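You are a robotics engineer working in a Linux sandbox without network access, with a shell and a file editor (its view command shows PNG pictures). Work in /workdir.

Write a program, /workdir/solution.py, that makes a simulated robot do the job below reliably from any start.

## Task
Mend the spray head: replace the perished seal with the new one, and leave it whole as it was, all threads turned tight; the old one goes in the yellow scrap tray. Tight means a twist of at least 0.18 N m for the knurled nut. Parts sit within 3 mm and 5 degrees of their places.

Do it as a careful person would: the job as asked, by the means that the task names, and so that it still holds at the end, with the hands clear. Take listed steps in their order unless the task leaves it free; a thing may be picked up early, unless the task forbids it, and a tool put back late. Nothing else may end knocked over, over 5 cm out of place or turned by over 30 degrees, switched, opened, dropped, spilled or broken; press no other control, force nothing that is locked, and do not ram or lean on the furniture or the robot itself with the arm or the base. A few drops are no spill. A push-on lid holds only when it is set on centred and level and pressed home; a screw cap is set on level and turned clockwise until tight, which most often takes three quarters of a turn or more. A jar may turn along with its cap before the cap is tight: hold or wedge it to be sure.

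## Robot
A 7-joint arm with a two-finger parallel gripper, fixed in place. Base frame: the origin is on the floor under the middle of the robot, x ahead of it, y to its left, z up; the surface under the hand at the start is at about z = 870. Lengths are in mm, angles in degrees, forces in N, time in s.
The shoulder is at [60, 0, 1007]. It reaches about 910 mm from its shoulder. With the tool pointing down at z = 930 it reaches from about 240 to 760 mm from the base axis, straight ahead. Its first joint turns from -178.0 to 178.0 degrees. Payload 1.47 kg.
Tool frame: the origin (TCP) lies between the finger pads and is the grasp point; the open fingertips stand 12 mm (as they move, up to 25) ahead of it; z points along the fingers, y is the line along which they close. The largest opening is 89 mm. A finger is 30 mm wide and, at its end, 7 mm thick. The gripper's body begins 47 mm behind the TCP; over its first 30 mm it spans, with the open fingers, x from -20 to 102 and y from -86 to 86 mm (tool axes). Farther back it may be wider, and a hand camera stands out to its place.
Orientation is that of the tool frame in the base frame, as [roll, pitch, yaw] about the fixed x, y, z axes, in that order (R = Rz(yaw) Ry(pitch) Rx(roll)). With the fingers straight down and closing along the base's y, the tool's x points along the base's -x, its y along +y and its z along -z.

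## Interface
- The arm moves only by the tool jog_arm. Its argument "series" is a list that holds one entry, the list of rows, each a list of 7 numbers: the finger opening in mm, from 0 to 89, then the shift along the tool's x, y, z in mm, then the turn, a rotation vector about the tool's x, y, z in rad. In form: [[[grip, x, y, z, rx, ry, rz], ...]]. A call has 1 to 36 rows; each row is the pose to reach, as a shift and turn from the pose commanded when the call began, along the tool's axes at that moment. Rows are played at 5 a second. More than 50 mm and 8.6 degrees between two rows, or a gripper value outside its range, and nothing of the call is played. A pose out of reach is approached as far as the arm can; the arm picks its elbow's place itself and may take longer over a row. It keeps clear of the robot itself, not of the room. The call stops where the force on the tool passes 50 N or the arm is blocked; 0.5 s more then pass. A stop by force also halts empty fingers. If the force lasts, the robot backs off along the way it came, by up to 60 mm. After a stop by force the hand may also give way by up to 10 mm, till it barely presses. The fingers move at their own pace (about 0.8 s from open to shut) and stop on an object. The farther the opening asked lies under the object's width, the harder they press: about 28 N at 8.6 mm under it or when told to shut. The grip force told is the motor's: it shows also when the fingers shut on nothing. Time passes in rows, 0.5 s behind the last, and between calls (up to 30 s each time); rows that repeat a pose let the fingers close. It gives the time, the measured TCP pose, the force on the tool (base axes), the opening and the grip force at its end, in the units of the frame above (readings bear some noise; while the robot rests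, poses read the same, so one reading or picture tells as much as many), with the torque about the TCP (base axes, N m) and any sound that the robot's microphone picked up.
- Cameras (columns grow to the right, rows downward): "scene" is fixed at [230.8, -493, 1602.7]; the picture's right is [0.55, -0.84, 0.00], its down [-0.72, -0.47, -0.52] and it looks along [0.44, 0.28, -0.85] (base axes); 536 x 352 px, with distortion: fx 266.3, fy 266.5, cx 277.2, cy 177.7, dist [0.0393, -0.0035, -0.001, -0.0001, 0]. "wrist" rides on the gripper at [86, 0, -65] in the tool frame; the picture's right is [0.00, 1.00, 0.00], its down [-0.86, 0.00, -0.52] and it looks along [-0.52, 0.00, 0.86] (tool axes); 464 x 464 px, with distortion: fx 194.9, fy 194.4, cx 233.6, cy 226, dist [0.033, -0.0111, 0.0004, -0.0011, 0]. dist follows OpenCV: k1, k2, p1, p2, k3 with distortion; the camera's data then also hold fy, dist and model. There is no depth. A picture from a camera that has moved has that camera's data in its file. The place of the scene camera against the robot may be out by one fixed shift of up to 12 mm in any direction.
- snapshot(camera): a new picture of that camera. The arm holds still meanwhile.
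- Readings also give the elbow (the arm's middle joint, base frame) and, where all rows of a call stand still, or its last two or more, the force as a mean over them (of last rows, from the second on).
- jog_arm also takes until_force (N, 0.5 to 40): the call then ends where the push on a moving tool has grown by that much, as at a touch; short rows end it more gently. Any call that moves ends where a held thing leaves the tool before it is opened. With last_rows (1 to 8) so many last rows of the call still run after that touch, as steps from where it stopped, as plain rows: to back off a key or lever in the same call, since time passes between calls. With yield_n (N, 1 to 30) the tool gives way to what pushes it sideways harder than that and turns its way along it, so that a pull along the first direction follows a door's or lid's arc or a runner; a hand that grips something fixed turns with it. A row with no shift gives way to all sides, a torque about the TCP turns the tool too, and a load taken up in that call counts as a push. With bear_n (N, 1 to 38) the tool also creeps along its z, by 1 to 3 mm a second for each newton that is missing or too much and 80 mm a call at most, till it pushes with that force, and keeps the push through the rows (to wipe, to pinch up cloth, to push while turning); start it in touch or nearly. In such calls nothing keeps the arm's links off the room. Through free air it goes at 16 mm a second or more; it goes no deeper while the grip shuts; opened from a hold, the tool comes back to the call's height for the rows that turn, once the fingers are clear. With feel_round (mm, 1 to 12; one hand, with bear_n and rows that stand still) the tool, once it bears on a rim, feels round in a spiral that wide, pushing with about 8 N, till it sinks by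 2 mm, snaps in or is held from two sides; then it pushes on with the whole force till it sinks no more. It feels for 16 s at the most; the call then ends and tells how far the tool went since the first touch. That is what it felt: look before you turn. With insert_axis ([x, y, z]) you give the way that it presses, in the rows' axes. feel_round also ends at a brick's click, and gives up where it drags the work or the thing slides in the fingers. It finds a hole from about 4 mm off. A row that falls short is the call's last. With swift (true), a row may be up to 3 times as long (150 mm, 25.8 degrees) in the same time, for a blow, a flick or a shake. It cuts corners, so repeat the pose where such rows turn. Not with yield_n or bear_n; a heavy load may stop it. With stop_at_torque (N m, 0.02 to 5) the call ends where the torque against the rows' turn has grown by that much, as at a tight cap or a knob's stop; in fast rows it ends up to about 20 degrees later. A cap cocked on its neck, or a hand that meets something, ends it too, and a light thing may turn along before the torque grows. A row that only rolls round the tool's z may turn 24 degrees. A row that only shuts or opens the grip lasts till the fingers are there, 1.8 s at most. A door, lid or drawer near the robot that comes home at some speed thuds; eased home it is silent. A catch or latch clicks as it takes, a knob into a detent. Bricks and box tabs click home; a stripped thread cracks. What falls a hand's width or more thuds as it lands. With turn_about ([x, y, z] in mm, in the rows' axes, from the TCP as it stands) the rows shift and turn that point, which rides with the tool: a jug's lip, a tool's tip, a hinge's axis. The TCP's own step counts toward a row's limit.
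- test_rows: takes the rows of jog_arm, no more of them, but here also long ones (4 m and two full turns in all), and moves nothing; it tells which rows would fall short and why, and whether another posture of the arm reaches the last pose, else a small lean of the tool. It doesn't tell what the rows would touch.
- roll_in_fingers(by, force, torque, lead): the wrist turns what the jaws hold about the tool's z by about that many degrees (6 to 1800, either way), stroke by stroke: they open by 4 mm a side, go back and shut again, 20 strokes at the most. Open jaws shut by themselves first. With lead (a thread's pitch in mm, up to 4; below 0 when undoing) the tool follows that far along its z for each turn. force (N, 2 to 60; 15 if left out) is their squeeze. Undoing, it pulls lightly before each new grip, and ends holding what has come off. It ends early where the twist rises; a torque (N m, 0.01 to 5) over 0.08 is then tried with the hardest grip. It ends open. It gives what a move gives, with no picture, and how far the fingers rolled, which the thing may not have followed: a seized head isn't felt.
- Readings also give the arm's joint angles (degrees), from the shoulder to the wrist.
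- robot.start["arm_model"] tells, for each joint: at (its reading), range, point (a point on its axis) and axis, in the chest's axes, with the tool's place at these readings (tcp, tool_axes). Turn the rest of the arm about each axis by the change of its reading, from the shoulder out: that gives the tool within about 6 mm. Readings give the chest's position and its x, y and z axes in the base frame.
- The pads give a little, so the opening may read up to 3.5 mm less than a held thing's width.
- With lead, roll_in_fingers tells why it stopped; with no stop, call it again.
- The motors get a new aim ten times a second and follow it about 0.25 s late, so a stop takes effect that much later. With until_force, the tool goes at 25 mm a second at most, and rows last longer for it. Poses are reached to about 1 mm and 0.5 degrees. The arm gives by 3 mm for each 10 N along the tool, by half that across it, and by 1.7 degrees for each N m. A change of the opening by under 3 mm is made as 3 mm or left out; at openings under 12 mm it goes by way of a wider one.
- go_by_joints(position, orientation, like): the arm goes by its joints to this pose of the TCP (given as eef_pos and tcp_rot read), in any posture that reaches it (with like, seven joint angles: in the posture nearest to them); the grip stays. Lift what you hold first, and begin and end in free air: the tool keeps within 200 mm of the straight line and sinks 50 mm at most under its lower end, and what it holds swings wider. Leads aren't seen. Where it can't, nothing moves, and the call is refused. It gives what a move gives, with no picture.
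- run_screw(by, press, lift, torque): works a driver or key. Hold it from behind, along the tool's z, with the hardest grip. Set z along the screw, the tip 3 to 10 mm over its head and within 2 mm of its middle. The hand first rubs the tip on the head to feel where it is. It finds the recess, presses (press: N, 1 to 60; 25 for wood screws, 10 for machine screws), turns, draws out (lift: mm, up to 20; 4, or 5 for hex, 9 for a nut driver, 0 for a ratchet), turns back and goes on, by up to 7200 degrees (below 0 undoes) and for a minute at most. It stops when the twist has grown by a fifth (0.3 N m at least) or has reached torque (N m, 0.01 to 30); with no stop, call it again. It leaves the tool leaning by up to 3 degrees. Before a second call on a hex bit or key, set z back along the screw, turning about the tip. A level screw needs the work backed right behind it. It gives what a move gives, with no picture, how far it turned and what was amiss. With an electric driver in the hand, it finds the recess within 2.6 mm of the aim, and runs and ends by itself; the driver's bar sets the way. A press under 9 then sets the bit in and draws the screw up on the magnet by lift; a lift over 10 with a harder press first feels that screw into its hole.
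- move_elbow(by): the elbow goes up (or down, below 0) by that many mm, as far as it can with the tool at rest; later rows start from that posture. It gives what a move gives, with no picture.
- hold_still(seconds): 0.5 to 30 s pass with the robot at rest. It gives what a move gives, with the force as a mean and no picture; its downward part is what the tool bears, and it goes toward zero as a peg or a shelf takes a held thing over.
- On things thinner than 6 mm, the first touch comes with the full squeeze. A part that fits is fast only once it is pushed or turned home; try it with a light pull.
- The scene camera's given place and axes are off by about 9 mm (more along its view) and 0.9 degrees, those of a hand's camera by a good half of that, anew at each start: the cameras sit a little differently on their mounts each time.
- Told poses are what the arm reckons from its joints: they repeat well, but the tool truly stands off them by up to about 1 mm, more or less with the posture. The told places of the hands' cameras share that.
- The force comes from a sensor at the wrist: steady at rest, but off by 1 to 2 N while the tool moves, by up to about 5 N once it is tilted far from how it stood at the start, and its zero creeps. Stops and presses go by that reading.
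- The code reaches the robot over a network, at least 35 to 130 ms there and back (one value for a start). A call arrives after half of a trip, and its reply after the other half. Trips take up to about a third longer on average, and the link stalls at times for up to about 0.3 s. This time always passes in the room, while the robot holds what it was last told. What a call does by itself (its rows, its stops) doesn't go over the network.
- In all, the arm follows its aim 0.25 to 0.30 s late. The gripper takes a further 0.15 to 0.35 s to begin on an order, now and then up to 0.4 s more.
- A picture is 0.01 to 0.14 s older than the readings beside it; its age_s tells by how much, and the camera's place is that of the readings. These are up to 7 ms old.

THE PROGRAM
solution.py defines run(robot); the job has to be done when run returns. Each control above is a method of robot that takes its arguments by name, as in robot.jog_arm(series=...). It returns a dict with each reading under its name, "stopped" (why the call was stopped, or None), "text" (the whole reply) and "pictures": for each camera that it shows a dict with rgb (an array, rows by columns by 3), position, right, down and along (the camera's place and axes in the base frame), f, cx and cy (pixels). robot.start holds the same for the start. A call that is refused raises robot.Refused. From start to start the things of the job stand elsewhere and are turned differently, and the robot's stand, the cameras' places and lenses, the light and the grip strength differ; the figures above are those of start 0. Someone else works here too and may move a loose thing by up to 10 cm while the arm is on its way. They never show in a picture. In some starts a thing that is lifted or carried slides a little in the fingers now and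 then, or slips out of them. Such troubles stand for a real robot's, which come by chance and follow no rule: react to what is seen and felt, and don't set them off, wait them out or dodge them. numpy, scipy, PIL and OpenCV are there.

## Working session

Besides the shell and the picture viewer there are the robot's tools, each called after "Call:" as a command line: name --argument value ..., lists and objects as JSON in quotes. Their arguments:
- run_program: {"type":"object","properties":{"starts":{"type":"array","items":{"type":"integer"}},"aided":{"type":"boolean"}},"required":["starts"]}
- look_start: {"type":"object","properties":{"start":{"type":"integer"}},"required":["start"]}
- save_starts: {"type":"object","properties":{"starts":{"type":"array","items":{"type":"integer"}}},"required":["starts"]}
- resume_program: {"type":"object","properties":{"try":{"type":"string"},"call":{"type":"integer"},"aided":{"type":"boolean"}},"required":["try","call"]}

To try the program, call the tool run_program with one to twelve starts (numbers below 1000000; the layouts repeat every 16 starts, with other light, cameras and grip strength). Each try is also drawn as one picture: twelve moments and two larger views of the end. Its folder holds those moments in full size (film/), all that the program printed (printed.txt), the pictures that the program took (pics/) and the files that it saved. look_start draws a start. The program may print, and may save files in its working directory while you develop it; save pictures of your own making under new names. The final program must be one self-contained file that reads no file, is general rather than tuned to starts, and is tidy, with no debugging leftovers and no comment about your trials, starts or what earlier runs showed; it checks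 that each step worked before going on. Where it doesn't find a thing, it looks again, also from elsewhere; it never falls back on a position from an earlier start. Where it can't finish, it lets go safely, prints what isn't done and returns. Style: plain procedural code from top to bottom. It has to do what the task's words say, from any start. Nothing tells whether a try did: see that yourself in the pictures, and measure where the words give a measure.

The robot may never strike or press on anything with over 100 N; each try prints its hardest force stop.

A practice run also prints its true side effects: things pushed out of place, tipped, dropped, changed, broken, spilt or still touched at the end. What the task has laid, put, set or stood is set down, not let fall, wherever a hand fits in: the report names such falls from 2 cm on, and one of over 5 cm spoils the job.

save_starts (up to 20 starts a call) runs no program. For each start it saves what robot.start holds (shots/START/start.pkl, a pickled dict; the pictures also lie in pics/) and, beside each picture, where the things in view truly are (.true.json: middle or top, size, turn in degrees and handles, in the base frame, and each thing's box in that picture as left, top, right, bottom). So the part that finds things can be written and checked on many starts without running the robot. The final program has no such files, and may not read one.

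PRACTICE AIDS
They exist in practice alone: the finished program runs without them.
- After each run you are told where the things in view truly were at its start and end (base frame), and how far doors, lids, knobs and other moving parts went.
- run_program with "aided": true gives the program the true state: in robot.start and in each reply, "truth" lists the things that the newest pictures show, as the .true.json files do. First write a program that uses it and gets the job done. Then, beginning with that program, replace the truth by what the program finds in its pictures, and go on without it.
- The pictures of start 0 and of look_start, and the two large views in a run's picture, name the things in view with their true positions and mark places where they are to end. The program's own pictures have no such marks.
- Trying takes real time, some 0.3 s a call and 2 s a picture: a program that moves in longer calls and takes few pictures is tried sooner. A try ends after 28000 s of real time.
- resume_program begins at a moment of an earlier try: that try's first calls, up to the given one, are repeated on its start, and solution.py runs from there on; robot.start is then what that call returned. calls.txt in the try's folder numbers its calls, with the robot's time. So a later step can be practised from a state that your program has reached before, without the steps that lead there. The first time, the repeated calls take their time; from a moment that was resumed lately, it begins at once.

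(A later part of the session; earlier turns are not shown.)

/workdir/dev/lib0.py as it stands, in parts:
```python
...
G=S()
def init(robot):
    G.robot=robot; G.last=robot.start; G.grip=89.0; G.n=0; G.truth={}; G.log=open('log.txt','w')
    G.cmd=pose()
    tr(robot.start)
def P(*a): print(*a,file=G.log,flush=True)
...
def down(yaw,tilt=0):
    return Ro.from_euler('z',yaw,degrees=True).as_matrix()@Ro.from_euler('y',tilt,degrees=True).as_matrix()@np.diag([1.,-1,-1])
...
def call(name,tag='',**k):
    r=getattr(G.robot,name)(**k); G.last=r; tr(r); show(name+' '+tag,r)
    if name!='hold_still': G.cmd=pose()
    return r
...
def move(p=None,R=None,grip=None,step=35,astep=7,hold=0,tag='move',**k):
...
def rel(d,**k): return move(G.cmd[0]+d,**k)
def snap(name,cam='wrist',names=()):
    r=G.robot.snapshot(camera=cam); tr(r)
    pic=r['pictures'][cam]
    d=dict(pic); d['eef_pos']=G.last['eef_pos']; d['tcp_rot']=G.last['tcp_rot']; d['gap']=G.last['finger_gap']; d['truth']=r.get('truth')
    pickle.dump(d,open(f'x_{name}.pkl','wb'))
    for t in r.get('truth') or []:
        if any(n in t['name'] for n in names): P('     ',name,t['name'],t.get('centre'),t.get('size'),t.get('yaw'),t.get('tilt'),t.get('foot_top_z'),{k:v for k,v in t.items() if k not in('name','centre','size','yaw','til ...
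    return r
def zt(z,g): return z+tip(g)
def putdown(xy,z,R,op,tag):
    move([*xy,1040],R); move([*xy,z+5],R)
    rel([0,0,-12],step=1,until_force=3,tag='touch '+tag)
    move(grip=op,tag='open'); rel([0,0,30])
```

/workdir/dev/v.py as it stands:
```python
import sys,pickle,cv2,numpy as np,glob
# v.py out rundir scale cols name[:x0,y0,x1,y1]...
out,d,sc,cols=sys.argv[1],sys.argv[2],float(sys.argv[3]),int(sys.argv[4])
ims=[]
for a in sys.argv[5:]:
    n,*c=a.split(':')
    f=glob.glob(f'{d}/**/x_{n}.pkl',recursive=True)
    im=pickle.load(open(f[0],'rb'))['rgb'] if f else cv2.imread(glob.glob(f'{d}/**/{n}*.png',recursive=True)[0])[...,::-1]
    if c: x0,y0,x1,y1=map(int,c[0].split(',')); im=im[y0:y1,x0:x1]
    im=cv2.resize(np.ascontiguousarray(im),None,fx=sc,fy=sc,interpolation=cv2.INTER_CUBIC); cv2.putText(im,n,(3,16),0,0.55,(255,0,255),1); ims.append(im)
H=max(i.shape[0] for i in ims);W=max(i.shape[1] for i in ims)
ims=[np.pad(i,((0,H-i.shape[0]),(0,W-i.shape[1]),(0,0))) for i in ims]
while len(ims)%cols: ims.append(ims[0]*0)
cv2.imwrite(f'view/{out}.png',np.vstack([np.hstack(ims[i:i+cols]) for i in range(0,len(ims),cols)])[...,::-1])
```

View /workdir/view/a.png

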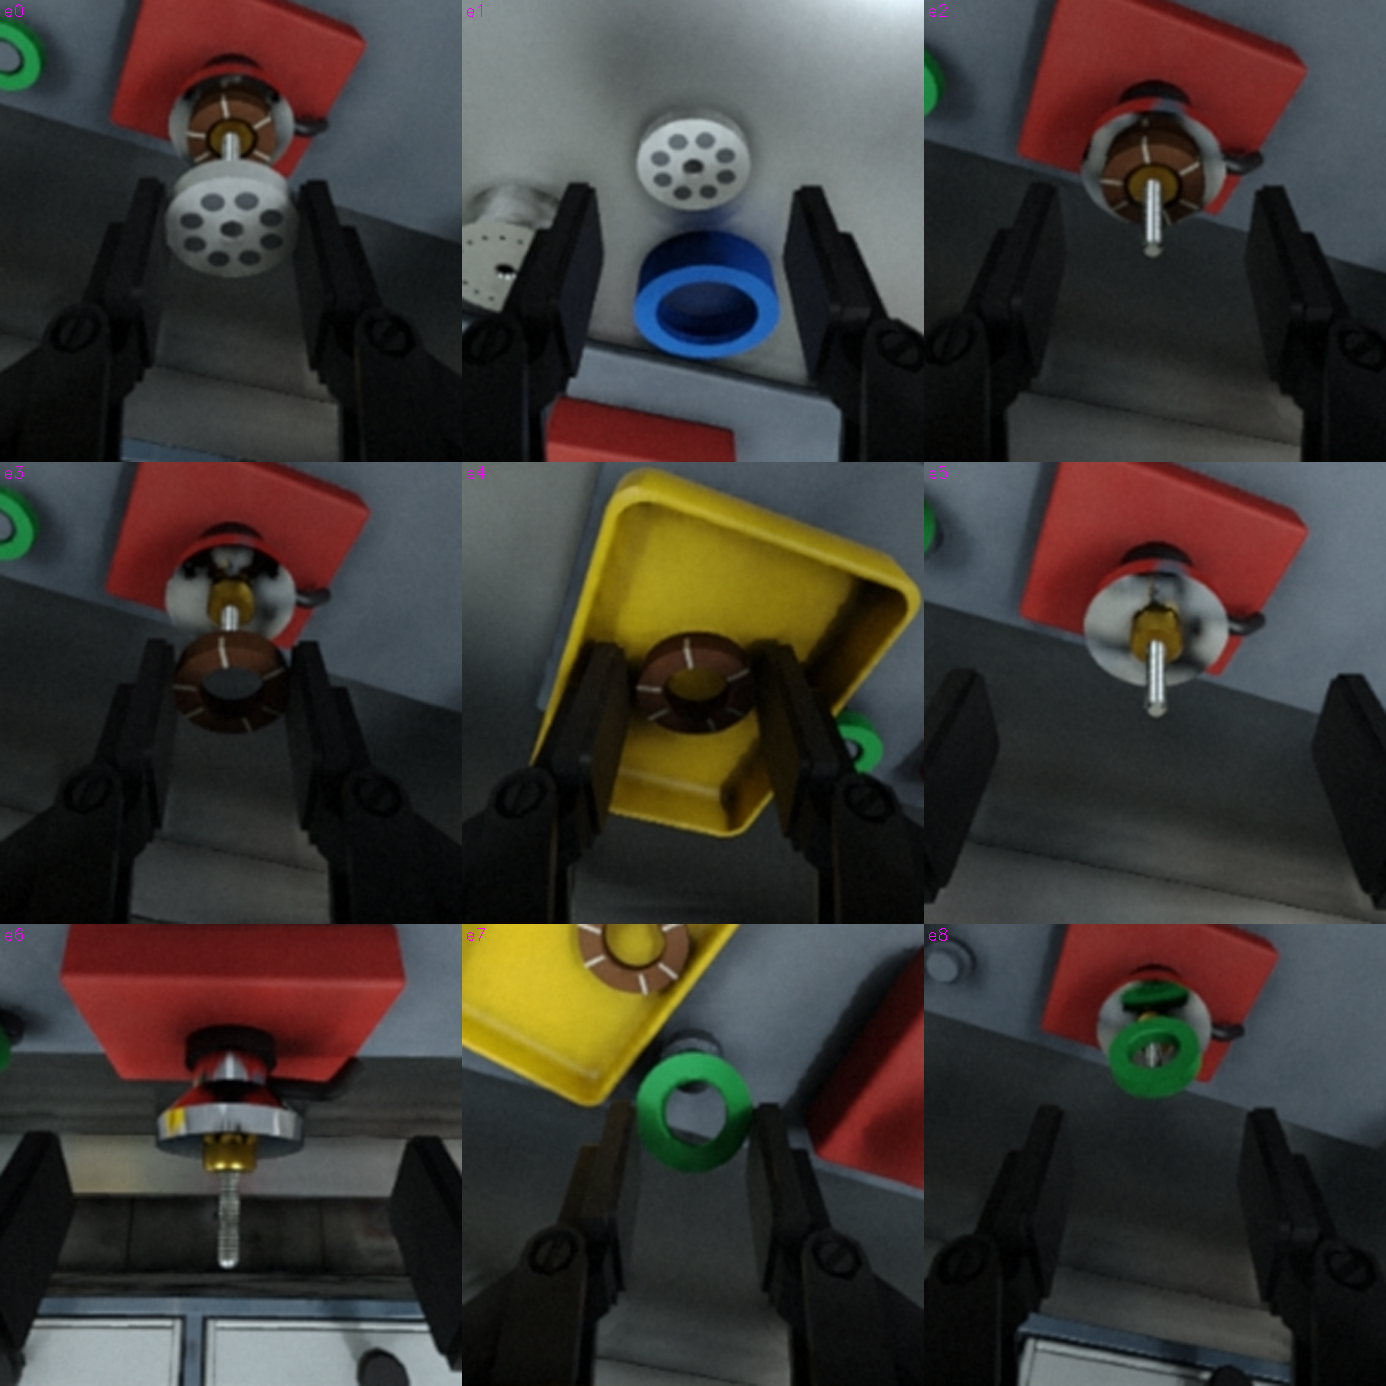

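```bash
cd /workdir; grep snapshot runs/008_start2/calls.txt | tail -10 | tr '\n' ' '; cat > dev/e6.py <<'E'
def pick(xy,z,w,R,tag,sq=3):
    move([*xy,1040],R,grip=w+14); move([*xy,zt(z,w)+15]); move([*xy,zt(z,w)],step=8); move(grip=w-sq,tag='shut '+tag)
    rel([0,0,40],step=10)
def fit(xy,ztop,zend,R,op,tag,offs):
    move([*xy,1040],R); move([*xy,ztop+4],R); snap('pre'+tag,names=[tag])
    for o in offs:
        move([*(xy+o),ztop+4],R)
        move([*(xy+o),zend-3],step=2,until_force=3,tag=f'fit {tag} {o} want {zend:.1f}')
        snap('in'+tag,names=[tag,'head'])
        if o is not offs[-1]: move([*(xy+o),ztop+4],R,step=8)
    move(grip=op,tag='open'); rel([0,0,35]); snap('post'+tag,names=[tag,'head'])
def run(robot):
    init(robot)
    G.grip=31
    h=np.array([562,16.6])
    R=down(200)
    putdown([555,-165],zt(883.5,34),R,38,'old'); snap('e4',names=['perished','scrap tray'])
    rel([0,0,100])
    pick([590,-88],885,34,R,'new'); snap('e7',names=['new seal'])
    fit(h,zt(972,34),zt(941,34),R,50,'new seal',[(0,0)])
    pick([360,-19.8],871,39,R,'disc')
    fit(h,zt(975,39),zt(949,39),R,55,'swirl',[(1,0),(-1,0),(2,0),(0,2),(0,-3),(0,0)])
E
cat dev/lib0.py dev/e6.py > solution.py
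```

```text
132 307.0 s snapshot 138 314.6 s snapshot 141 317.8 s snapshot 149 325.2 s snapshot 155 332.6 s snapshot 159 336.8 s snapshot 161 338.7 s snapshot 170 349.0 s snapshot 173 351.8 s snapshot 177 355.9 s snapshot 
```

Call:
resume_program --try "runs/008_start2" --call 149 --aided true

```text
start 2: the program ran to its end; ended at 390 s after 56 calls; force stops 0; side effects: none; picture: runs/009_start2/film.png
truly, at the start (base frame, mm): spray head middle [563.0, 16.0, 926.0], turned -91.0 degrees; new seal middle [590.0, -88.0, 891.0], turned -90.0 degrees; spray plate middle [563.0, 16.0, 950.0], turned -91.0 degrees; guard ring middle [563.0, 16.0, 955.0], turned -91.0 degrees; knurled nut middle [563.0, 16.0, 968.0], turned -91.0 degrees; yellow scrap tray top [555.0, -165.0, 882.0], turned -90.0 degrees; steel parts dish middle [450.0, -300.0, 891.0], turned -90.0 degrees; scrap tray middle [555.0, -165.0, 887.0], turned -90.0 degrees; urn plug fuse drawer middle [770.0, -270.0, 1115.0], slid to 0.0 (shut 0.0, open 135.0); peeler hose tail drawer middle [770.0, -90.0, 1200.0], slid to 0.0 (shut 0.0, open 135.0); urn control knob drawer middle [770.0, -90.0, 1115.0], slid to -0.0 (shut 0.0, open 135.0); laundry table foot drawer middle [770.0, -270.0, 1030.0], slid to 0.0 (shut 0.0, open 135.0); urn tap aerator drawer middle [770.0, -450.0, 1115.0], slid to 0.0 (shut 0.0, open 135.0); repair board middle [555.0, 0.0, 882.0], turned -90.0 degrees; laundry control knob drawer middle [770.0, -90.0, 1030.0], slid to 0.0 (shut 0.0, open 135.0)
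truly, at the end (base frame, mm): spray head middle [562.0, 17.0, 926.0], turned -90.0 degrees; new seal middle [562.0, 17.0, 944.0], turned -89.0 degrees; swirl disc middle [562.0, 16.0, 952.0], turned -88.0 degrees; spray plate middle [421.0, -71.0, 880.0], turned -89.0 degrees; guard ring middle [421.0, 9.0, 879.0], turned -89.0 degrees; knurled nut middle [421.0, 90.0, 878.0], turned 95.0 degrees; perished seal middle [555.0, -165.0, 886.0], turned -90.0 degrees; yellow scrap tray top [555.0, -165.0, 882.0], turned -90.0 degrees; repair board middle [555.0, 0.0, 882.0], turned -90.0 degrees; scrap tray middle [555.0, -165.0, 887.0], turned -90.0 degrees; laundry plug fuse drawer middle [770.0, 90.0, 1030.0], slid to -0.0 (shut 0.0, open 135.0); laundry control knob drawer middle [770.0, -90.0, 1030.0], slid to 0.0 (shut 0.0, open 135.0); urn lid knob drawer middle [770.0, 90.0, 1115.0], slid to 0.0 (shut 0.0, open 135.0); urn control knob drawer middle [770.0, -90.0, 1115.0], slid to -0.0 (shut 0.0, open 135.0); peeler control knob drawer middle [770.0, 90.0, 1200.0], slid to 0.0 (shut 0.0, open 135.0); peeler hose tail drawer middle [770.0, -90.0, 1200.0], slid to 0.0 (shut 0.0, open 135.0)
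truly, parts that move: urn plug fuse drawer slides from 0 (shut) to 135 (open) mm: 0 at the start, 0 to 0 on the way, 0 at the end; peeler hose tail drawer slides from 0 (shut) to 135 (open) mm: 0 at the start, 0 to 0 on the way, 0 at the end; urn control knob drawer slides from 0 (shut) to 135 (open) mm: -0 at the start, -0 to -0 on the way, -0 at the end; laundry table foot drawer slides from 0 (shut) to 135 (open) mm: 0 at the start, 0 to 0 on the way, 0 at the end; urn tap aerator drawer slides from 0 (shut) to 135 (open) mm: 0 at the start, 0 to 0 on the way, 0 at the end; laundry control knob drawer slides from 0 (shut) to 135 (open) mm: 0 at the start, 0 to 0 on the way, 0 at the end; laundry plug fuse drawer slides from 0 (shut) to 135 (open) mm: -0 at the start, -0 to -0 on the way, -0 at the end; urn lid knob drawer slides from 0 (shut) to 135 (open) mm: 0 at the start, 0 to 0 on the way, 0 at the end
```

```bash
cd /workdir; D=$(ls -d runs/* | tail -1); grep -v drawer $D/log.txt | grep -v '^move' | cut -c1-185; tail -1 $D/calls.txt
```

```text
touch old t 332.4 [555.3, -165.2, 907.8] [-179.8, -0.2, -160.0] e [ 0.3 -0.2  6.9] [-0.3  0.1  0. ] F [-0.2, 0.0, 0.8] T [0.02, -0.03, 0.01] g 33.3 7.2 J7 -173.0 stopped in row 9: the f
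open t 333.4 [555.3, -165.1, 907.7] [-179.8, -0.2, -159.9] e [ 0.3 -0.1 -0.1] [-0.3  0.1  0.1] F [0.0, 0.0, 0.1] T [0.0, -0.01, 0.0] g 38.1 0.0 J7 -173.0  {'mean force': [0.06, -0.1, 0.
      e4 perished seal [555.0, -165.0, 886.0] [34.0, 34.0, 8.0] -90.0 0 [882.0, 890.0] 
      e4 yellow scrap tray None [66.0, 100.0] -90.0 None None {'top': [555.0, -165.0, 882.0]}
      e4 scrap tray [555.0, -165.0, 887.0] [75.0, 110.0, 18.0] -90.0 0 [878.0, 896.0] 
shut new t 340.8 [590.0, -88.3, 908.8] [-180.0, -0.1, -160.1] e [ 0.  -0.3 -0.6] [-0.   0.1 -0.1] F [0.1, 0.0, 0.0] T [0.01, 0.01, 0.01] g 33.6 5.4 J7 -165.6  {'mean force': [0.13, -0.0
      e7 new seal [590.0, -88.0, 932.0] [34.0, 34.0, 8.0] -90.0 1 [928.0, 937.0] 
      prenew seal new seal [562.0, 17.0, 983.0] [34.0, 34.0, 8.0] -90.0 1 [978.0, 987.0] 
fit new seal (0, 0) want 965.4 t 350.5 [561.7, 16.3, 964.7] [-180.0, 0.0, -160.1] e [-0.3 -0.3  2.3] [-0.  -0.  -0.1] F [0.1, 0.2, 0.4] T [-0.01, 0.02, 0.01] g 33.6 18.1 J7 -152.1 stopp
      innew seal spray head [562.0, 17.0, 926.0] [100.0, 84.0, 96.0] -90.0 0 [878.0, 974.0] 
      innew seal new seal [562.0, 16.0, 947.0] [34.0, 34.0, 8.0] -90.0 1 [943.0, 952.0] 
open t 352.0 [561.7, 16.3, 964.7] [-180.0, 0.0, -160.1] e [-0.3 -0.3  0. ] [-0.  -0.  -0.1] F [0.3, -0.1, 0.0] T [0.02, 0.03, 0.0] g 50.4 0.0 J7 -152.1  {'mean force': [0.04, -0.01, 0.0
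      postnew seal spray head [562.0, 17.0, 926.0] [100.0, 84.0, 96.0] -90.0 0 [878.0, 974.0] 
      postnew seal new seal [562.0, 17.0, 944.0] [34.0, 34.0, 8.0] -89.0 0 [940.0, 948.0] 
shut disc t 358.6 [359.3, -20.2, 894.6] [-180.0, 0.1, -160.1] e [-0.7 -0.4 -0.3] [ 0.  -0.1 -0.1] F [-0.1, -0.2, -0.1] T [0.03, -0.03, 0.0] g 38.1 18.0 J7 -143.4  {'mean force': [-0.16,
      preswirl swirl disc [563.0, 17.0, 982.0] [39.0, 39.0, 8.0] -88.0 0 [978.0, 986.0] 
fit swirl (1, 0) want 972.9 t 365.6 [562.7, 16.4, 998.1] [-180.0, 0.0, -160.1] e [-0.3 -0.2 28.2] [-0.  -0.  -0.1] F [-0.5, 0.3, 0.0] T [-0.03, -0.01, 0.0] g 38.1 18.3 J7 -152.7 stopped
      inswirl spray head [562.0, 17.0, 926.0] [100.0, 84.0, 96.0] -90.0 0 [878.0, 974.0] 
      inswirl swirl disc [563.0, 17.0, 977.0] [39.0, 39.0, 8.0] -88.0 0 [973.0, 982.0] 
fit swirl (-1, 0) want 972.9 t 371.6 [560.8, 15.9, 972.6] [-180.0, 0.1, -160.1] e [-0.2 -0.7  2.7] [ 0.  -0.1 -0.1] F [-0.1, 0.1, 0.4] T [0.02, -0.04, 0.0] g 38.1 18.4 J7 -152.2 stopped
      inswirl spray head [562.0, 17.0, 926.0] [100.0, 84.0, 96.0] -90.0 0 [878.0, 974.0] 
      inswirl swirl disc [561.0, 16.0, 952.0] [39.0, 39.0, 8.0] -88.0 0 [948.0, 956.0] 
fit swirl (2, 0) want 972.9 t 375.4 [564.0, 15.9, 998.9] [-180.0, 0.0, -160.1] e [ 0.  -0.7 29. ] [-0.  -0.  -0.1] F [-0.3, 0.1, 0.6] T [0.0, -0.03, 0.0] g 38.1 17.6 J7 -153.2 stopped i
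      inswirl spray head [562.0, 17.0, 926.0] [100.0, 84.0, 96.0] -90.0 0 [878.0, 974.0] 
      inswirl swirl disc [565.0, 16.0, 978.0] [39.0, 39.0, 8.0] -88.0 0 [974.0, 983.0] 
fit swirl (0, 2) want 972.9 t 378.6 [562.1, 18.8, 998.9] [-180.0, 0.0, -160.1] e [ 0.1  0.2 29. ] [-0.  -0.  -0.1] F [0.1, 0.1, 0.3] T [-0.01, 0.02, 0.01] g 38.1 18.1 J7 -152.8 stopped 
      inswirl spray head [562.0, 17.0, 926.0] [100.0, 84.0, 96.0] -90.0 0 [878.0, 974.0] 
      inswirl swirl disc [562.0, 19.0, 978.0] [39.0, 39.0, 8.0] -88.0 1 [974.0, 983.0] 
fit swirl (0, -3) want 972.9 t 381.9 [562.0, 13.6, 998.9] [-180.0, 0.0, -160.1] e [ 0. -0. 29.] [-0.  -0.  -0.1] F [0.1, 0.1, 0.5] T [-0.03, 0.0, 0.0] g 38.1 17.8 J7 -153.4 stopped in r
      inswirl spray head [562.0, 17.0, 926.0] [100.0, 84.0, 96.0] -90.0 0 [878.0, 974.0] 
      inswirl swirl disc [563.0, 14.0, 978.0] [39.0, 39.0, 8.0] -88.0 1 [974.0, 983.0] 
fit swirl (0, 0) want 972.9 t 387.8 [561.8, 15.9, 972.6] [-180.0, 0.1, -160.1] e [-0.2 -0.7  2.7] [ 0.  -0.1 -0.1] F [-0.1, 0.0, 0.6] T [-0.04, -0.04, 0.01] g 38.1 18.1 J7 -152.7 stoppe
      inswirl spray head [562.0, 17.0, 926.0] [100.0, 84.0, 96.0] -90.0 0 [878.0, 974.0] 
      inswirl swirl disc [562.0, 16.0, 952.0] [39.0, 39.0, 8.0] -88.0 0 [948.0, 956.0] 
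open t 389.1 [561.8, 16.0, 972.6] [-180.0, 0.1, -160.1] e [-0.2 -0.6 -0. ] [ 0.  -0.1 -0.1] F [0.0, 0.2, -0.1] T [-0.03, -0.01, 0.0] g 55.2 0.1 J7 -152.7  {'mean force': [-0.04, 0.14, 0
      postswirl spray head [562.0, 17.0, 926.0] [100.0, 84.0, 96.0] -90.0 0 [878.0, 974.0] 
      postswirl swirl disc [562.0, 16.0, 952.0] [39.0, 39.0, 8.0] -88.0 0 [948.0, 956.0] 
205 390.1 s snapshot
```

```bash
cd /workdir; cat > dev/e7.py <<'E'
def pick(xy,z,w,R,tag,sq=3):
    move([*xy,1040],R,grip=w+14); move([*xy,zt(z,w)+15]); move([*xy,zt(z,w)],step=8); move(grip=w-sq,tag='shut '+tag)
    rel([0,0,40],step=10)
def fit(xy,ztop,zend,R,op,tag,offs):
    move([*xy,1040],R); move([*xy,ztop+4],R); snap('pre'+tag,names=[tag])
    for o in offs:
        move([*(xy+o),ztop+4],R)
        move([*(xy+o),zend-3],step=2,until_force=3,tag=f'fit {tag} {o} want {zend:.1f}')
        snap('in'+tag,names=[tag])
        if o is not offs[-1]: move([*(xy+o),ztop+4],R,step=8)
    if op: move(grip=op,tag='open'); rel([0,0,35]); snap('post'+tag,names=[tag,'head'])
def run(robot):
    init(robot)
    h=np.array([562,16.6])
    R=down(200)
    pick([420.8,-70.8],876,49,R,'plate',5)
    fit(h,zt(980,49),zt(946,49),R,62,'plate',[(0,1.7),(0,-3),(0,0)])
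    pick([420.5,9.2],873,59,R,'ring',4)
    fit(h,zt(965,59),zt(949,59),R,72,'guard',[(0,1.5),(-2.5,0),(0,0)])
    pick([420.3,89.9],876,27,R,'nut',10)
    fit(h,zt(980,27),zt(966,27),R,0,'knurled',[(0,1.5),(-2.5,0),(0,0)])
E
cat dev/lib0.py dev/e7.py > solution.py
```

```text
(no output)
```

Call:
resume_program --try "runs/009_start2" --call 205 --aided true

```text
start 2: the program ran to its end; ended at 460 s after 63 calls; force stops 0; side effects: spray nut is still touched; picture: runs/010_start2/film.png
truly, at the start (base frame, mm): spray head middle [563.0, 16.0, 926.0], turned -91.0 degrees; new seal middle [590.0, -88.0, 891.0], turned -90.0 degrees; spray plate middle [563.0, 16.0, 950.0], turned -91.0 degrees; guard ring middle [563.0, 16.0, 955.0], turned -91.0 degrees; knurled nut middle [563.0, 16.0, 968.0], turned -91.0 degrees; yellow scrap tray top [555.0, -165.0, 882.0], turned -90.0 degrees; steel parts dish middle [450.0, -300.0, 891.0], turned -90.0 degrees; scrap tray middle [555.0, -165.0, 887.0], turned -90.0 degrees; urn plug fuse drawer middle [770.0, -270.0, 1115.0], slid to 0.0 (shut 0.0, open 135.0); peeler hose tail drawer middle [770.0, -90.0, 1200.0], slid to 0.0 (shut 0.0, open 135.0); urn control knob drawer middle [770.0, -90.0, 1115.0], slid to -0.0 (shut 0.0, open 135.0); laundry table foot drawer middle [770.0, -270.0, 1030.0], slid to 0.0 (shut 0.0, open 135.0); urn tap aerator drawer middle [770.0, -450.0, 1115.0], slid to 0.0 (shut 0.0, open 135.0); repair board middle [555.0, 0.0, 882.0], turned -90.0 degrees; laundry control knob drawer middle [770.0, -90.0, 1030.0], slid to 0.0 (shut 0.0, open 135.0)
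truly, at the end (base frame, mm): spray head middle [562.0, 17.0, 926.0], turned -90.0 degrees; spray plate middle [562.0, 16.0, 950.0], turned -88.0 degrees; guard ring middle [563.0, 13.0, 961.0], turned -89.0 degrees; knurled nut middle [563.0, 17.0, 982.0], turned 95.0 degrees; perished seal middle [555.0, -165.0, 886.0], turned -90.0 degrees; yellow scrap tray top [555.0, -165.0, 882.0], turned -90.0 degrees; repair board middle [555.0, 0.0, 882.0], turned -90.0 degrees; scrap tray middle [555.0, -165.0, 887.0], turned -90.0 degrees; laundry plug fuse drawer middle [770.0, 90.0, 1030.0], slid to -0.0 (shut 0.0, open 135.0); laundry control knob drawer middle [770.0, -90.0, 1030.0], slid to 0.0 (shut 0.0, open 135.0); urn lid knob drawer middle [770.0, 90.0, 1115.0], slid to 0.0 (shut 0.0, open 135.0); urn control knob drawer middle [770.0, -90.0, 1115.0], slid to -0.0 (shut 0.0, open 135.0); peeler control knob drawer middle [770.0, 90.0, 1200.0], slid to 0.0 (shut 0.0, open 135.0); peeler hose tail drawer middle [770.0, -90.0, 1200.0], slid to 0.0 (shut 0.0, open 135.0); laundry sealing ring drawer middle [770.0, 270.0, 1030.0], slid to 0.0 (shut 0.0, open 135.0); urn sealing ring drawer middle [770.0, 270.0, 1115.0], slid to 0.0 (shut 0.0, open 135.0)
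truly, parts that move: urn plug fuse drawer slides from 0 (shut) to 135 (open) mm: 0 at the start, 0 to 0 on the way, 0 at the end; peeler hose tail drawer slides from 0 (shut) to 135 (open) mm: 0 at the start, 0 to 0 on the way, 0 at the end; urn control knob drawer slides from 0 (shut) to 135 (open) mm: -0 at the start, -0 to -0 on the way, -0 at the end; laundry table foot drawer slides from 0 (shut) to 135 (open) mm: 0 at the start, 0 to 0 on the way, 0 at the end; urn tap aerator drawer slides from 0 (shut) to 135 (open) mm: 0 at the start, 0 to 0 on the way, 0 at the end; laundry control knob drawer slides from 0 (shut) to 135 (open) mm: 0 at the start, 0 to 0 on the way, 0 at the end; laundry plug fuse drawer slides from 0 (shut) to 135 (open) mm: -0 at the start, -0 to -0 on the way, -0 at the end; urn lid knob drawer slides from 0 (shut) to 135 (open) mm: 0 at the start, 0 to 0 on the way, 0 at the end
```

```bash
cd /workdir; D=$(ls -d runs/* | tail -1); grep -v drawer $D/log.txt | grep -v '^move' | cut -c1-165; tail -1 $D/calls.txt
```

```text
shut plate t 396.1 [420.2, -71.1, 898.4] [180.0, 0.1, -160.1] e [-0.6 -0.3 -0.3] [ 0.  -0.1 -0.1] F [0.2, -0.1, 0.1] T [0.0, -0.01, 0.01] g 48.7 16.8 J7 -154.3  {'me
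      preplate spray plate [562.0, 17.0, 988.0] [49.0, 49.0, 20.0] -89.0 0 [978.0, 998.0] 
fit plate (0, 1.7) want 968.7 t 404.3 [561.8, 16.8, 985.4] [180.0, -0.1, -160.1] e [-0.2 -1.5 19.7] [-0.   0.1 -0.1] F [-1.3, -2.3, -1.1] T [0.0, 0.0, 0.01] g 48.7 1
      inplate spray plate [563.0, 17.0, 967.0] [49.0, 49.0, 20.0] -89.0 0 [957.0, 977.0] 
fit plate (0, -3) want 968.7 t 409.7 [562.1, 13.4, 987.2] [180.0, 0.0, -160.1] e [ 0.1 -0.2 21.5] [ 0.   0.  -0.1] F [-0.3, -0.2, 0.2] T [0.01, -0.02, 0.0] g 48.7 16
      inplate spray plate [563.0, 14.0, 969.0] [49.0, 49.0, 20.0] -89.0 0 [959.0, 978.0] 
fit plate (0, 0) want 968.7 t 416.8 [562.0, 16.2, 968.9] [-180.0, 0.0, -160.1] e [ 0.  -0.4  3.2] [-0.  -0.  -0.1] F [0.0, -0.1, 0.1] T [0.02, -0.01, 0.0] g 48.7 16.
      inplate spray plate [563.0, 17.0, 950.0] [49.0, 49.0, 20.0] -89.0 0 [940.0, 960.0] 
open t 418.1 [562.0, 16.2, 968.9] [-180.0, 0.0, -160.1] e [ 0.  -0.4 -0. ] [-0.  -0.  -0.1] F [0.2, 0.1, 0.0] T [-0.01, 0.01, 0.0] g 62.4 0.0 J7 -152.8  {'mean force
      postplate spray head [562.0, 17.0, 926.0] [100.0, 84.0, 96.0] -90.0 0 [878.0, 974.0] 
      postplate spray plate [563.0, 17.0, 950.0] [49.0, 49.0, 20.0] -89.0 0 [940.0, 960.0] 
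shut ring t 424.5 [420.2, 8.6, 894.2] [179.9, 0.1, -160.0] e [-0.3 -0.6  0.2] [ 0.1 -0.1  0. ] F [0.1, -0.1, 0.4] T [0.01, -0.01, 0.01] g 54.0 1.0 J7 -142.8  {'mean 
      preguard guard ring [563.0, 13.0, 962.0] [59.0, 59.0, 18.0] -89.0 20 [942.0, 982.0] 
fit guard (0, 1.5) want 970.0 t 431.6 [562.7, 17.5, 984.4] [-180.0, -0.1, -160.0] e [ 0.7 -0.6 17.4] [-0.   0.1  0. ] F [0.0, 0.0, 0.8] T [-0.06, -0.04, 0.0] g 53.5 
      inguard guard ring [563.0, 13.0, 962.0] [59.0, 59.0, 18.0] -89.0 23 [940.0, 984.0] 
fit guard (-2.5, 0) want 970.0 t 435.1 [559.5, 16.3, 984.3] [-179.9, -0.1, -160.0] e [ 0.  -0.3 17.3] [-0.1  0.1  0. ] F [0.0, -0.4, 1.2] T [0.01, -0.04, 0.0] g 53.5
      inguard guard ring [563.0, 13.0, 962.0] [59.0, 59.0, 18.0] -89.0 23 [940.0, 984.0] 
fit guard (0, 0) want 970.0 t 438.6 [562.1, 16.2, 983.7] [-180.0, -0.1, -160.0] e [ 0.1 -0.4 16.7] [-0.   0.1  0. ] F [-0.4, 0.0, 0.6] T [0.0, -0.07, 0.0] g 53.5 0.2
      inguard guard ring [563.0, 13.0, 962.0] [59.0, 59.0, 18.0] -89.0 23 [940.0, 984.0] 
open t 439.9 [562.1, 16.2, 983.7] [-180.0, -0.1, -160.0] e [ 0.1 -0.4 -0. ] [-0.   0.1  0. ] F [0.1, -0.1, -0.3] T [0.03, 0.01, 0.0] g 71.7 0.0 J7 -153.3  {'mean for
      postguard spray head [562.0, 17.0, 926.0] [100.0, 84.0, 96.0] -90.0 0 [878.0, 974.0] 
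      postguard guard ring [563.0, 13.0, 962.0] [59.0, 59.0, 18.0] -89.0 22 [941.0, 983.0] 
shut nut t 446.3 [420.1, 89.3, 901.0] [-180.0, -0.1, -160.0] e [-0.2 -0.6  0.2] [-0.   0.1  0. ] F [-0.1, 0.0, -0.1] T [0.01, -0.03, 0.01] g 26.0 24.8 J7 -132.5  {'m
      preknurled knurled nut [563.0, 16.0, 987.0] [27.0, 27.0, 17.0] 95.0 0 [979.0, 996.0] 
fit knurled (0, 1.5) want 990.8 t 452.8 [562.1, 18.0, 1005.3] [-180.0, -0.1, -160.0] e [ 0.1 -0.1 17.5] [-0.   0.1  0. ] F [-0.1, 0.1, -0.1] T [-0.01, -0.03, 0.01] g
      inknurled knurled nut [563.0, 18.0, 983.0] [27.0, 27.0, 17.0] 95.0 0 [975.0, 992.0] 
fit knurled (-2.5, 0) want 990.8 t 456.1 [559.6, 15.7, 1004.8] [-180.0, -0.1, -160.0] e [ 0.1 -0.9 17. ] [-0.   0.1  0. ] F [0.2, 0.1, 0.4] T [-0.02, -0.04, 0.01] g 
      inknurled knurled nut [561.0, 16.0, 983.0] [27.0, 27.0, 17.0] 95.0 0 [974.0, 991.0] 
fit knurled (0, 0) want 990.8 t 459.4 [561.8, 16.1, 1003.8] [-180.0, -0.1, -160.0] e [-0.2 -0.5 16. ] [-0.   0.1  0. ] F [-0.1, 0.0, -0.3] T [-0.02, -0.01, 0.0] g 26
      inknurled knurled nut [563.0, 17.0, 982.0] [27.0, 27.0, 17.0] 95.0 0 [973.0, 990.0] 
268 459.5 s snapshot
```

```bash
cd /workdir; D=runs/010_start2; grep -A9 -B4 'shut ring' $D/log.txt | cut -c1-220; python3 dev/v.py a $D 2 3 {preguard,postguard,preknurled}:130,170,340,380; ls $D/film
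```

```text
      postplate spray plate [563.0, 17.0, 950.0] [49.0, 49.0, 20.0] -89.0 0 [940.0, 960.0] 
move t 420.7 [419.6, 8.3, 1039.5] [-179.9, 0.2, -160.1] e [-0.9 -0.9 -0.5] [-0.  -0.2 -0.1] F [-0.2, -0.1, -0.5] T [0.02, -0.03, 0.01] g 73.1 0.0 J7 -143.2  
move t 422.1 [420.4, 8.8, 909.1] [180.0, 0.0, -160.1] e [-0.1 -0.4  0.1] [ 0.   0.  -0.1] F [0.3, -0.2, 0.0] T [0.02, 0.02, 0.01] g 73.1 0.2 J7 -142.7  
move t 423.1 [420.3, 8.5, 893.8] [179.9, 0.0, -160.0] e [-0.2 -0.7 -0.2] [0.1 0.  0. ] F [0.2, 0.3, -0.1] T [-0.04, 0.01, 0.01] g 73.1 0.0 J7 -142.8  
shut ring t 424.5 [420.2, 8.6, 894.2] [179.9, 0.1, -160.0] e [-0.3 -0.6  0.2] [ 0.1 -0.1  0. ] F [0.1, -0.1, 0.4] T [0.01, -0.01, 0.01] g 54.0 1.0 J7 -142.8  {'mean force': [0.01, 0.04, 0.26]}
move t 425.9 [420.1, 8.5, 934.4] [179.9, 0.1, -160.0] e [-0.4 -0.7  0.4] [ 0.1 -0.1  0. ] F [0.2, 0.1, -0.5] T [-0.01, 0.02, 0.01] g 54.0 1.4 J7 -142.7  
move t 427.8 [562.0, 16.8, 1039.9] [179.8, -0.1, -160.0] e [ 0.   0.2 -0.1] [ 0.2  0.2 -0. ] F [-0.1, 0.1, -0.7] T [-0.02, -0.04, 0.01] g 54.0 0.7 J7 -154.8  
move t 428.9 [561.9, 16.7, 989.5] [-180.0, -0.1, -160.0] e [-0.1  0.1 -0.5] [-0.   0.1  0. ] F [0.0, 0.1, 0.0] T [-0.01, -0.02, 0.0] g 53.5 0.0 J7 -153.1  
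      preguard guard ring [563.0, 13.0, 962.0] [59.0, 59.0, 18.0] -89.0 20 [942.0, 982.0] 
move t 429.9 [561.9, 17.6, 989.3] [-180.0, -0.1, -160.0] e [-0.1 -0.5 -0.7] [-0.   0.1  0. ] F [0.2, 0.0, -0.3] T [0.01, 0.02, 0.01] g 53.5 0.1 J7 -153.1  
fit guard (0, 1.5) want 970.0 t 431.6 [562.7, 17.5, 984.4] [-180.0, -0.1, -160.0] e [ 0.7 -0.6 17.4] [-0.   0.1  0. ] F [0.0, 0.0, 0.8] T [-0.06, -0.04, 0.0] g 53.5 0.1 J7 -153.0 stopped in row 5: the force on the tool c
      inguard guard ring [563.0, 13.0, 962.0] [59.0, 59.0, 18.0] -89.0 23 [940.0, 984.0] 
move t 432.5 [562.3, 17.7, 989.4] [-180.0, -0.1, -160.0] e [ 0.3 -0.4 -0.6] [-0.   0.1  0. ] F [-0.2, 0.2, -0.3] T [-0.02, -0.04, 0.01] g 53.5 0.1 J7 -153.2  
move t 433.3 [559.4, 16.1, 989.9] [-180.0, -0.1, -160.0] e [-0.1 -0.5 -0.1] [-0.   0.1  0. ] F [-0.1, 0.3, -0.2] T [-0.04, -0.04, 0.01] g 53.5 0.1 J7 -153.0  
00_325s.png
01_342s.png
02_342s.png
03_362s.png
04_382s.png
05_382s.png
06_404s.png
07_404s.png
08_426s.png
09_450s.png
10_450s.png
11_460s.png
```

View /workdir/view/a.png

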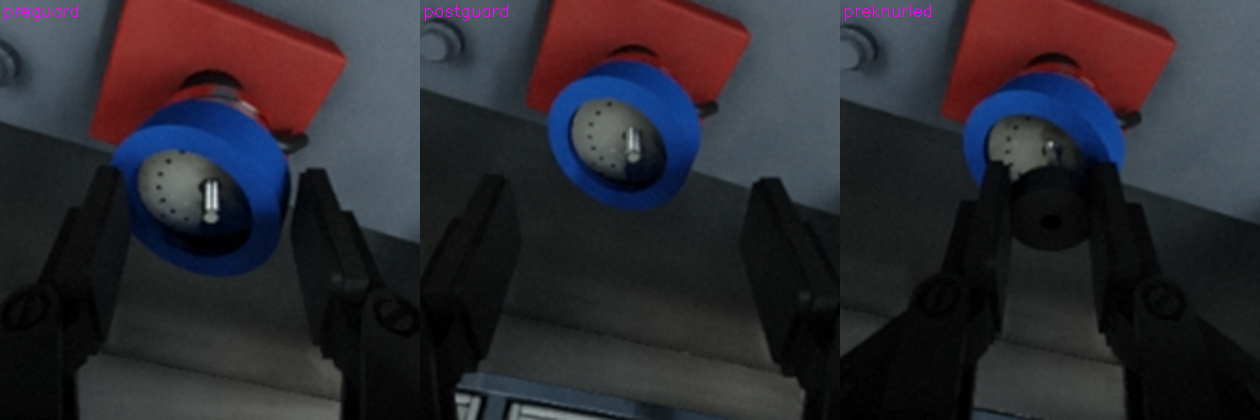

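View /workdir/runs/010_start2/film.png

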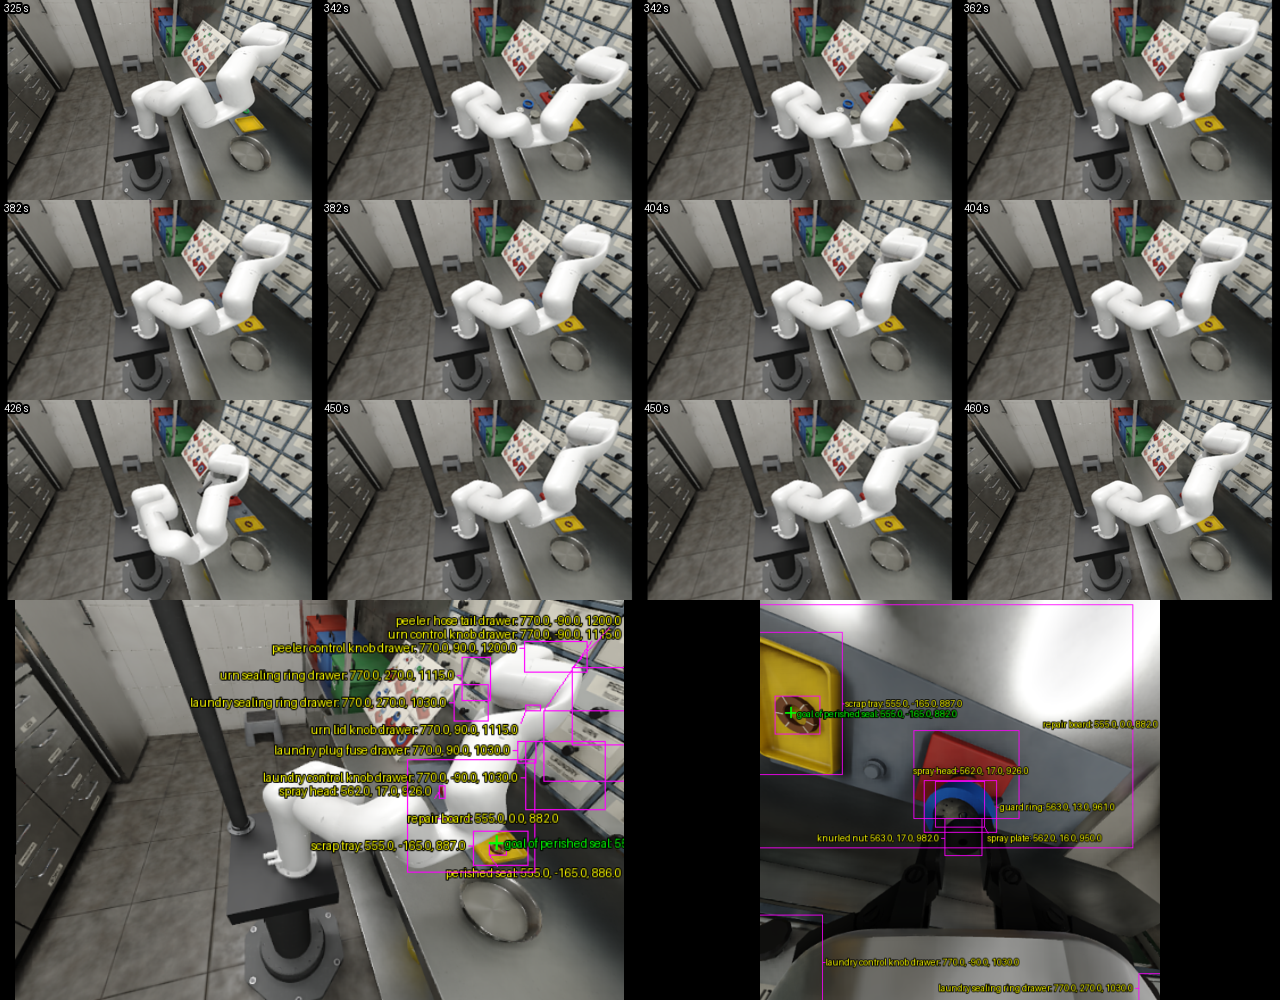

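```bash
cd /workdir; grep -n ' 42[0-5]\.' runs/010_start2/calls.txt; cat > dev/e8.py <<'E'
def run(robot):
    init(robot); G.grip=73
    P(robot.start['joint angles'],robot.start['elbow'])
    for k,seq in enumerate(([62,58,55,52,48,44,38],[57],[56],[55],[53],[50],[0])):
        for g in seq:
            move(grip=g,tag=f'shut {g}'); call('hold_still',seconds=0.5)
        rel([0,0,12],tag='lift'); snap(f'r{k}',names=['guard']); rel([0,0,-12])
        move(grip=73); 
E
cat dev/lib0.py dev/e8.py > solution.py
```

```text
228:228 420.7 s jog_arm
229:229 422.1 s jog_arm
230:230 423.1 s jog_arm
231:231 424.5 s jog_arm
232:232 425.9 s jog_arm
```

Call:
resume_program --try "runs/010_start2" --call 230 --aided true

```text
start 2: the program ran to its end; ended at 480 s after 54 calls; force stops 0; side effects: none; picture: runs/011_start2/film.png
truly, at the start (base frame, mm): spray head middle [563.0, 16.0, 926.0], turned -91.0 degrees; new seal middle [590.0, -88.0, 891.0], turned -90.0 degrees; spray plate middle [563.0, 16.0, 950.0], turned -91.0 degrees; guard ring middle [563.0, 16.0, 955.0], turned -91.0 degrees; knurled nut middle [563.0, 16.0, 968.0], turned -91.0 degrees; yellow scrap tray top [555.0, -165.0, 882.0], turned -90.0 degrees; steel parts dish middle [450.0, -300.0, 891.0], turned -90.0 degrees; scrap tray middle [555.0, -165.0, 887.0], turned -90.0 degrees; urn plug fuse drawer middle [770.0, -270.0, 1115.0], slid to 0.0 (shut 0.0, open 135.0); peeler hose tail drawer middle [770.0, -90.0, 1200.0], slid to 0.0 (shut 0.0, open 135.0); urn control knob drawer middle [770.0, -90.0, 1115.0], slid to -0.0 (shut 0.0, open 135.0); laundry table foot drawer middle [770.0, -270.0, 1030.0], slid to 0.0 (shut 0.0, open 135.0); urn tap aerator drawer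 middle [770.0, -450.0, 1115.0], slid to 0.0 (shut 0.0, open 135.0); repair board middle [555.0, 0.0, 882.0], turned -90.0 degrees; laundry control knob drawer middle [770.0, -90.0, 1030.0], slid to 0.0 (shut 0.0, open 135.0)
truly, at the end (base frame, mm): spray head middle [562.0, 17.0, 926.0], turned -90.0 degrees; spray plate middle [563.0, 17.0, 950.0], turned -89.0 degrees; guard ring middle [420.0, 9.0, 879.0], turned -81.0 degrees; knurled nut middle [421.0, 90.0, 878.0], turned 95.0 degrees; perished seal middle [555.0, -165.0, 886.0], turned -90.0 degrees; yellow scrap tray top [555.0, -165.0, 882.0], turned -90.0 degrees; repair board middle [555.0, 0.0, 882.0], turned -90.0 degrees; scrap tray middle [555.0, -165.0, 887.0], turned -90.0 degrees; steel parts dish middle [450.0, -300.0, 891.0], turned -90.0 degrees; laundry plug fuse drawer middle [770.0, 90.0, 1030.0], slid to -0.0 (shut 0.0, open 135.0); laundry control knob drawer middle [770.0, -90.0, 1030.0], slid to 0.0 (shut 0.0, open 135.0); urn lid knob drawer middle [770.0, 90.0, 1115.0], slid to 0.0 (shut 0.0, open 135.0); urn control knob drawer middle [770.0, -90.0, 1115.0], slid to -0.0 (shut 0.0, open 135.0)
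truly, parts that move: urn plug fuse drawer slides from 0 (shut) to 135 (open) mm: 0 at the start, 0 to 0 on the way, 0 at the end; peeler hose tail drawer slides from 0 (shut) to 135 (open) mm: 0 at the start, 0 to 0 on the way, 0 at the end; urn control knob drawer slides from 0 (shut) to 135 (open) mm: -0 at the start, -0 to -0 on the way, -0 at the end; laundry table foot drawer slides from 0 (shut) to 135 (open) mm: 0 at the start, 0 to 0 on the way, 0 at the end; urn tap aerator drawer slides from 0 (shut) to 135 (open) mm: 0 at the start, 0 to 0 on the way, 0 at the end; laundry control knob drawer slides from 0 (shut) to 135 (open) mm: 0 at the start, 0 to 0 on the way, 0 at the end; laundry plug fuse drawer slides from 0 (shut) to 135 (open) mm: -0 at the start, -0 to -0 on the way, -0 at the end; urn lid knob drawer slides from 0 (shut) to 135 (open) mm: 0 at the start, 0 to 0 on the way, 0 at the end
```

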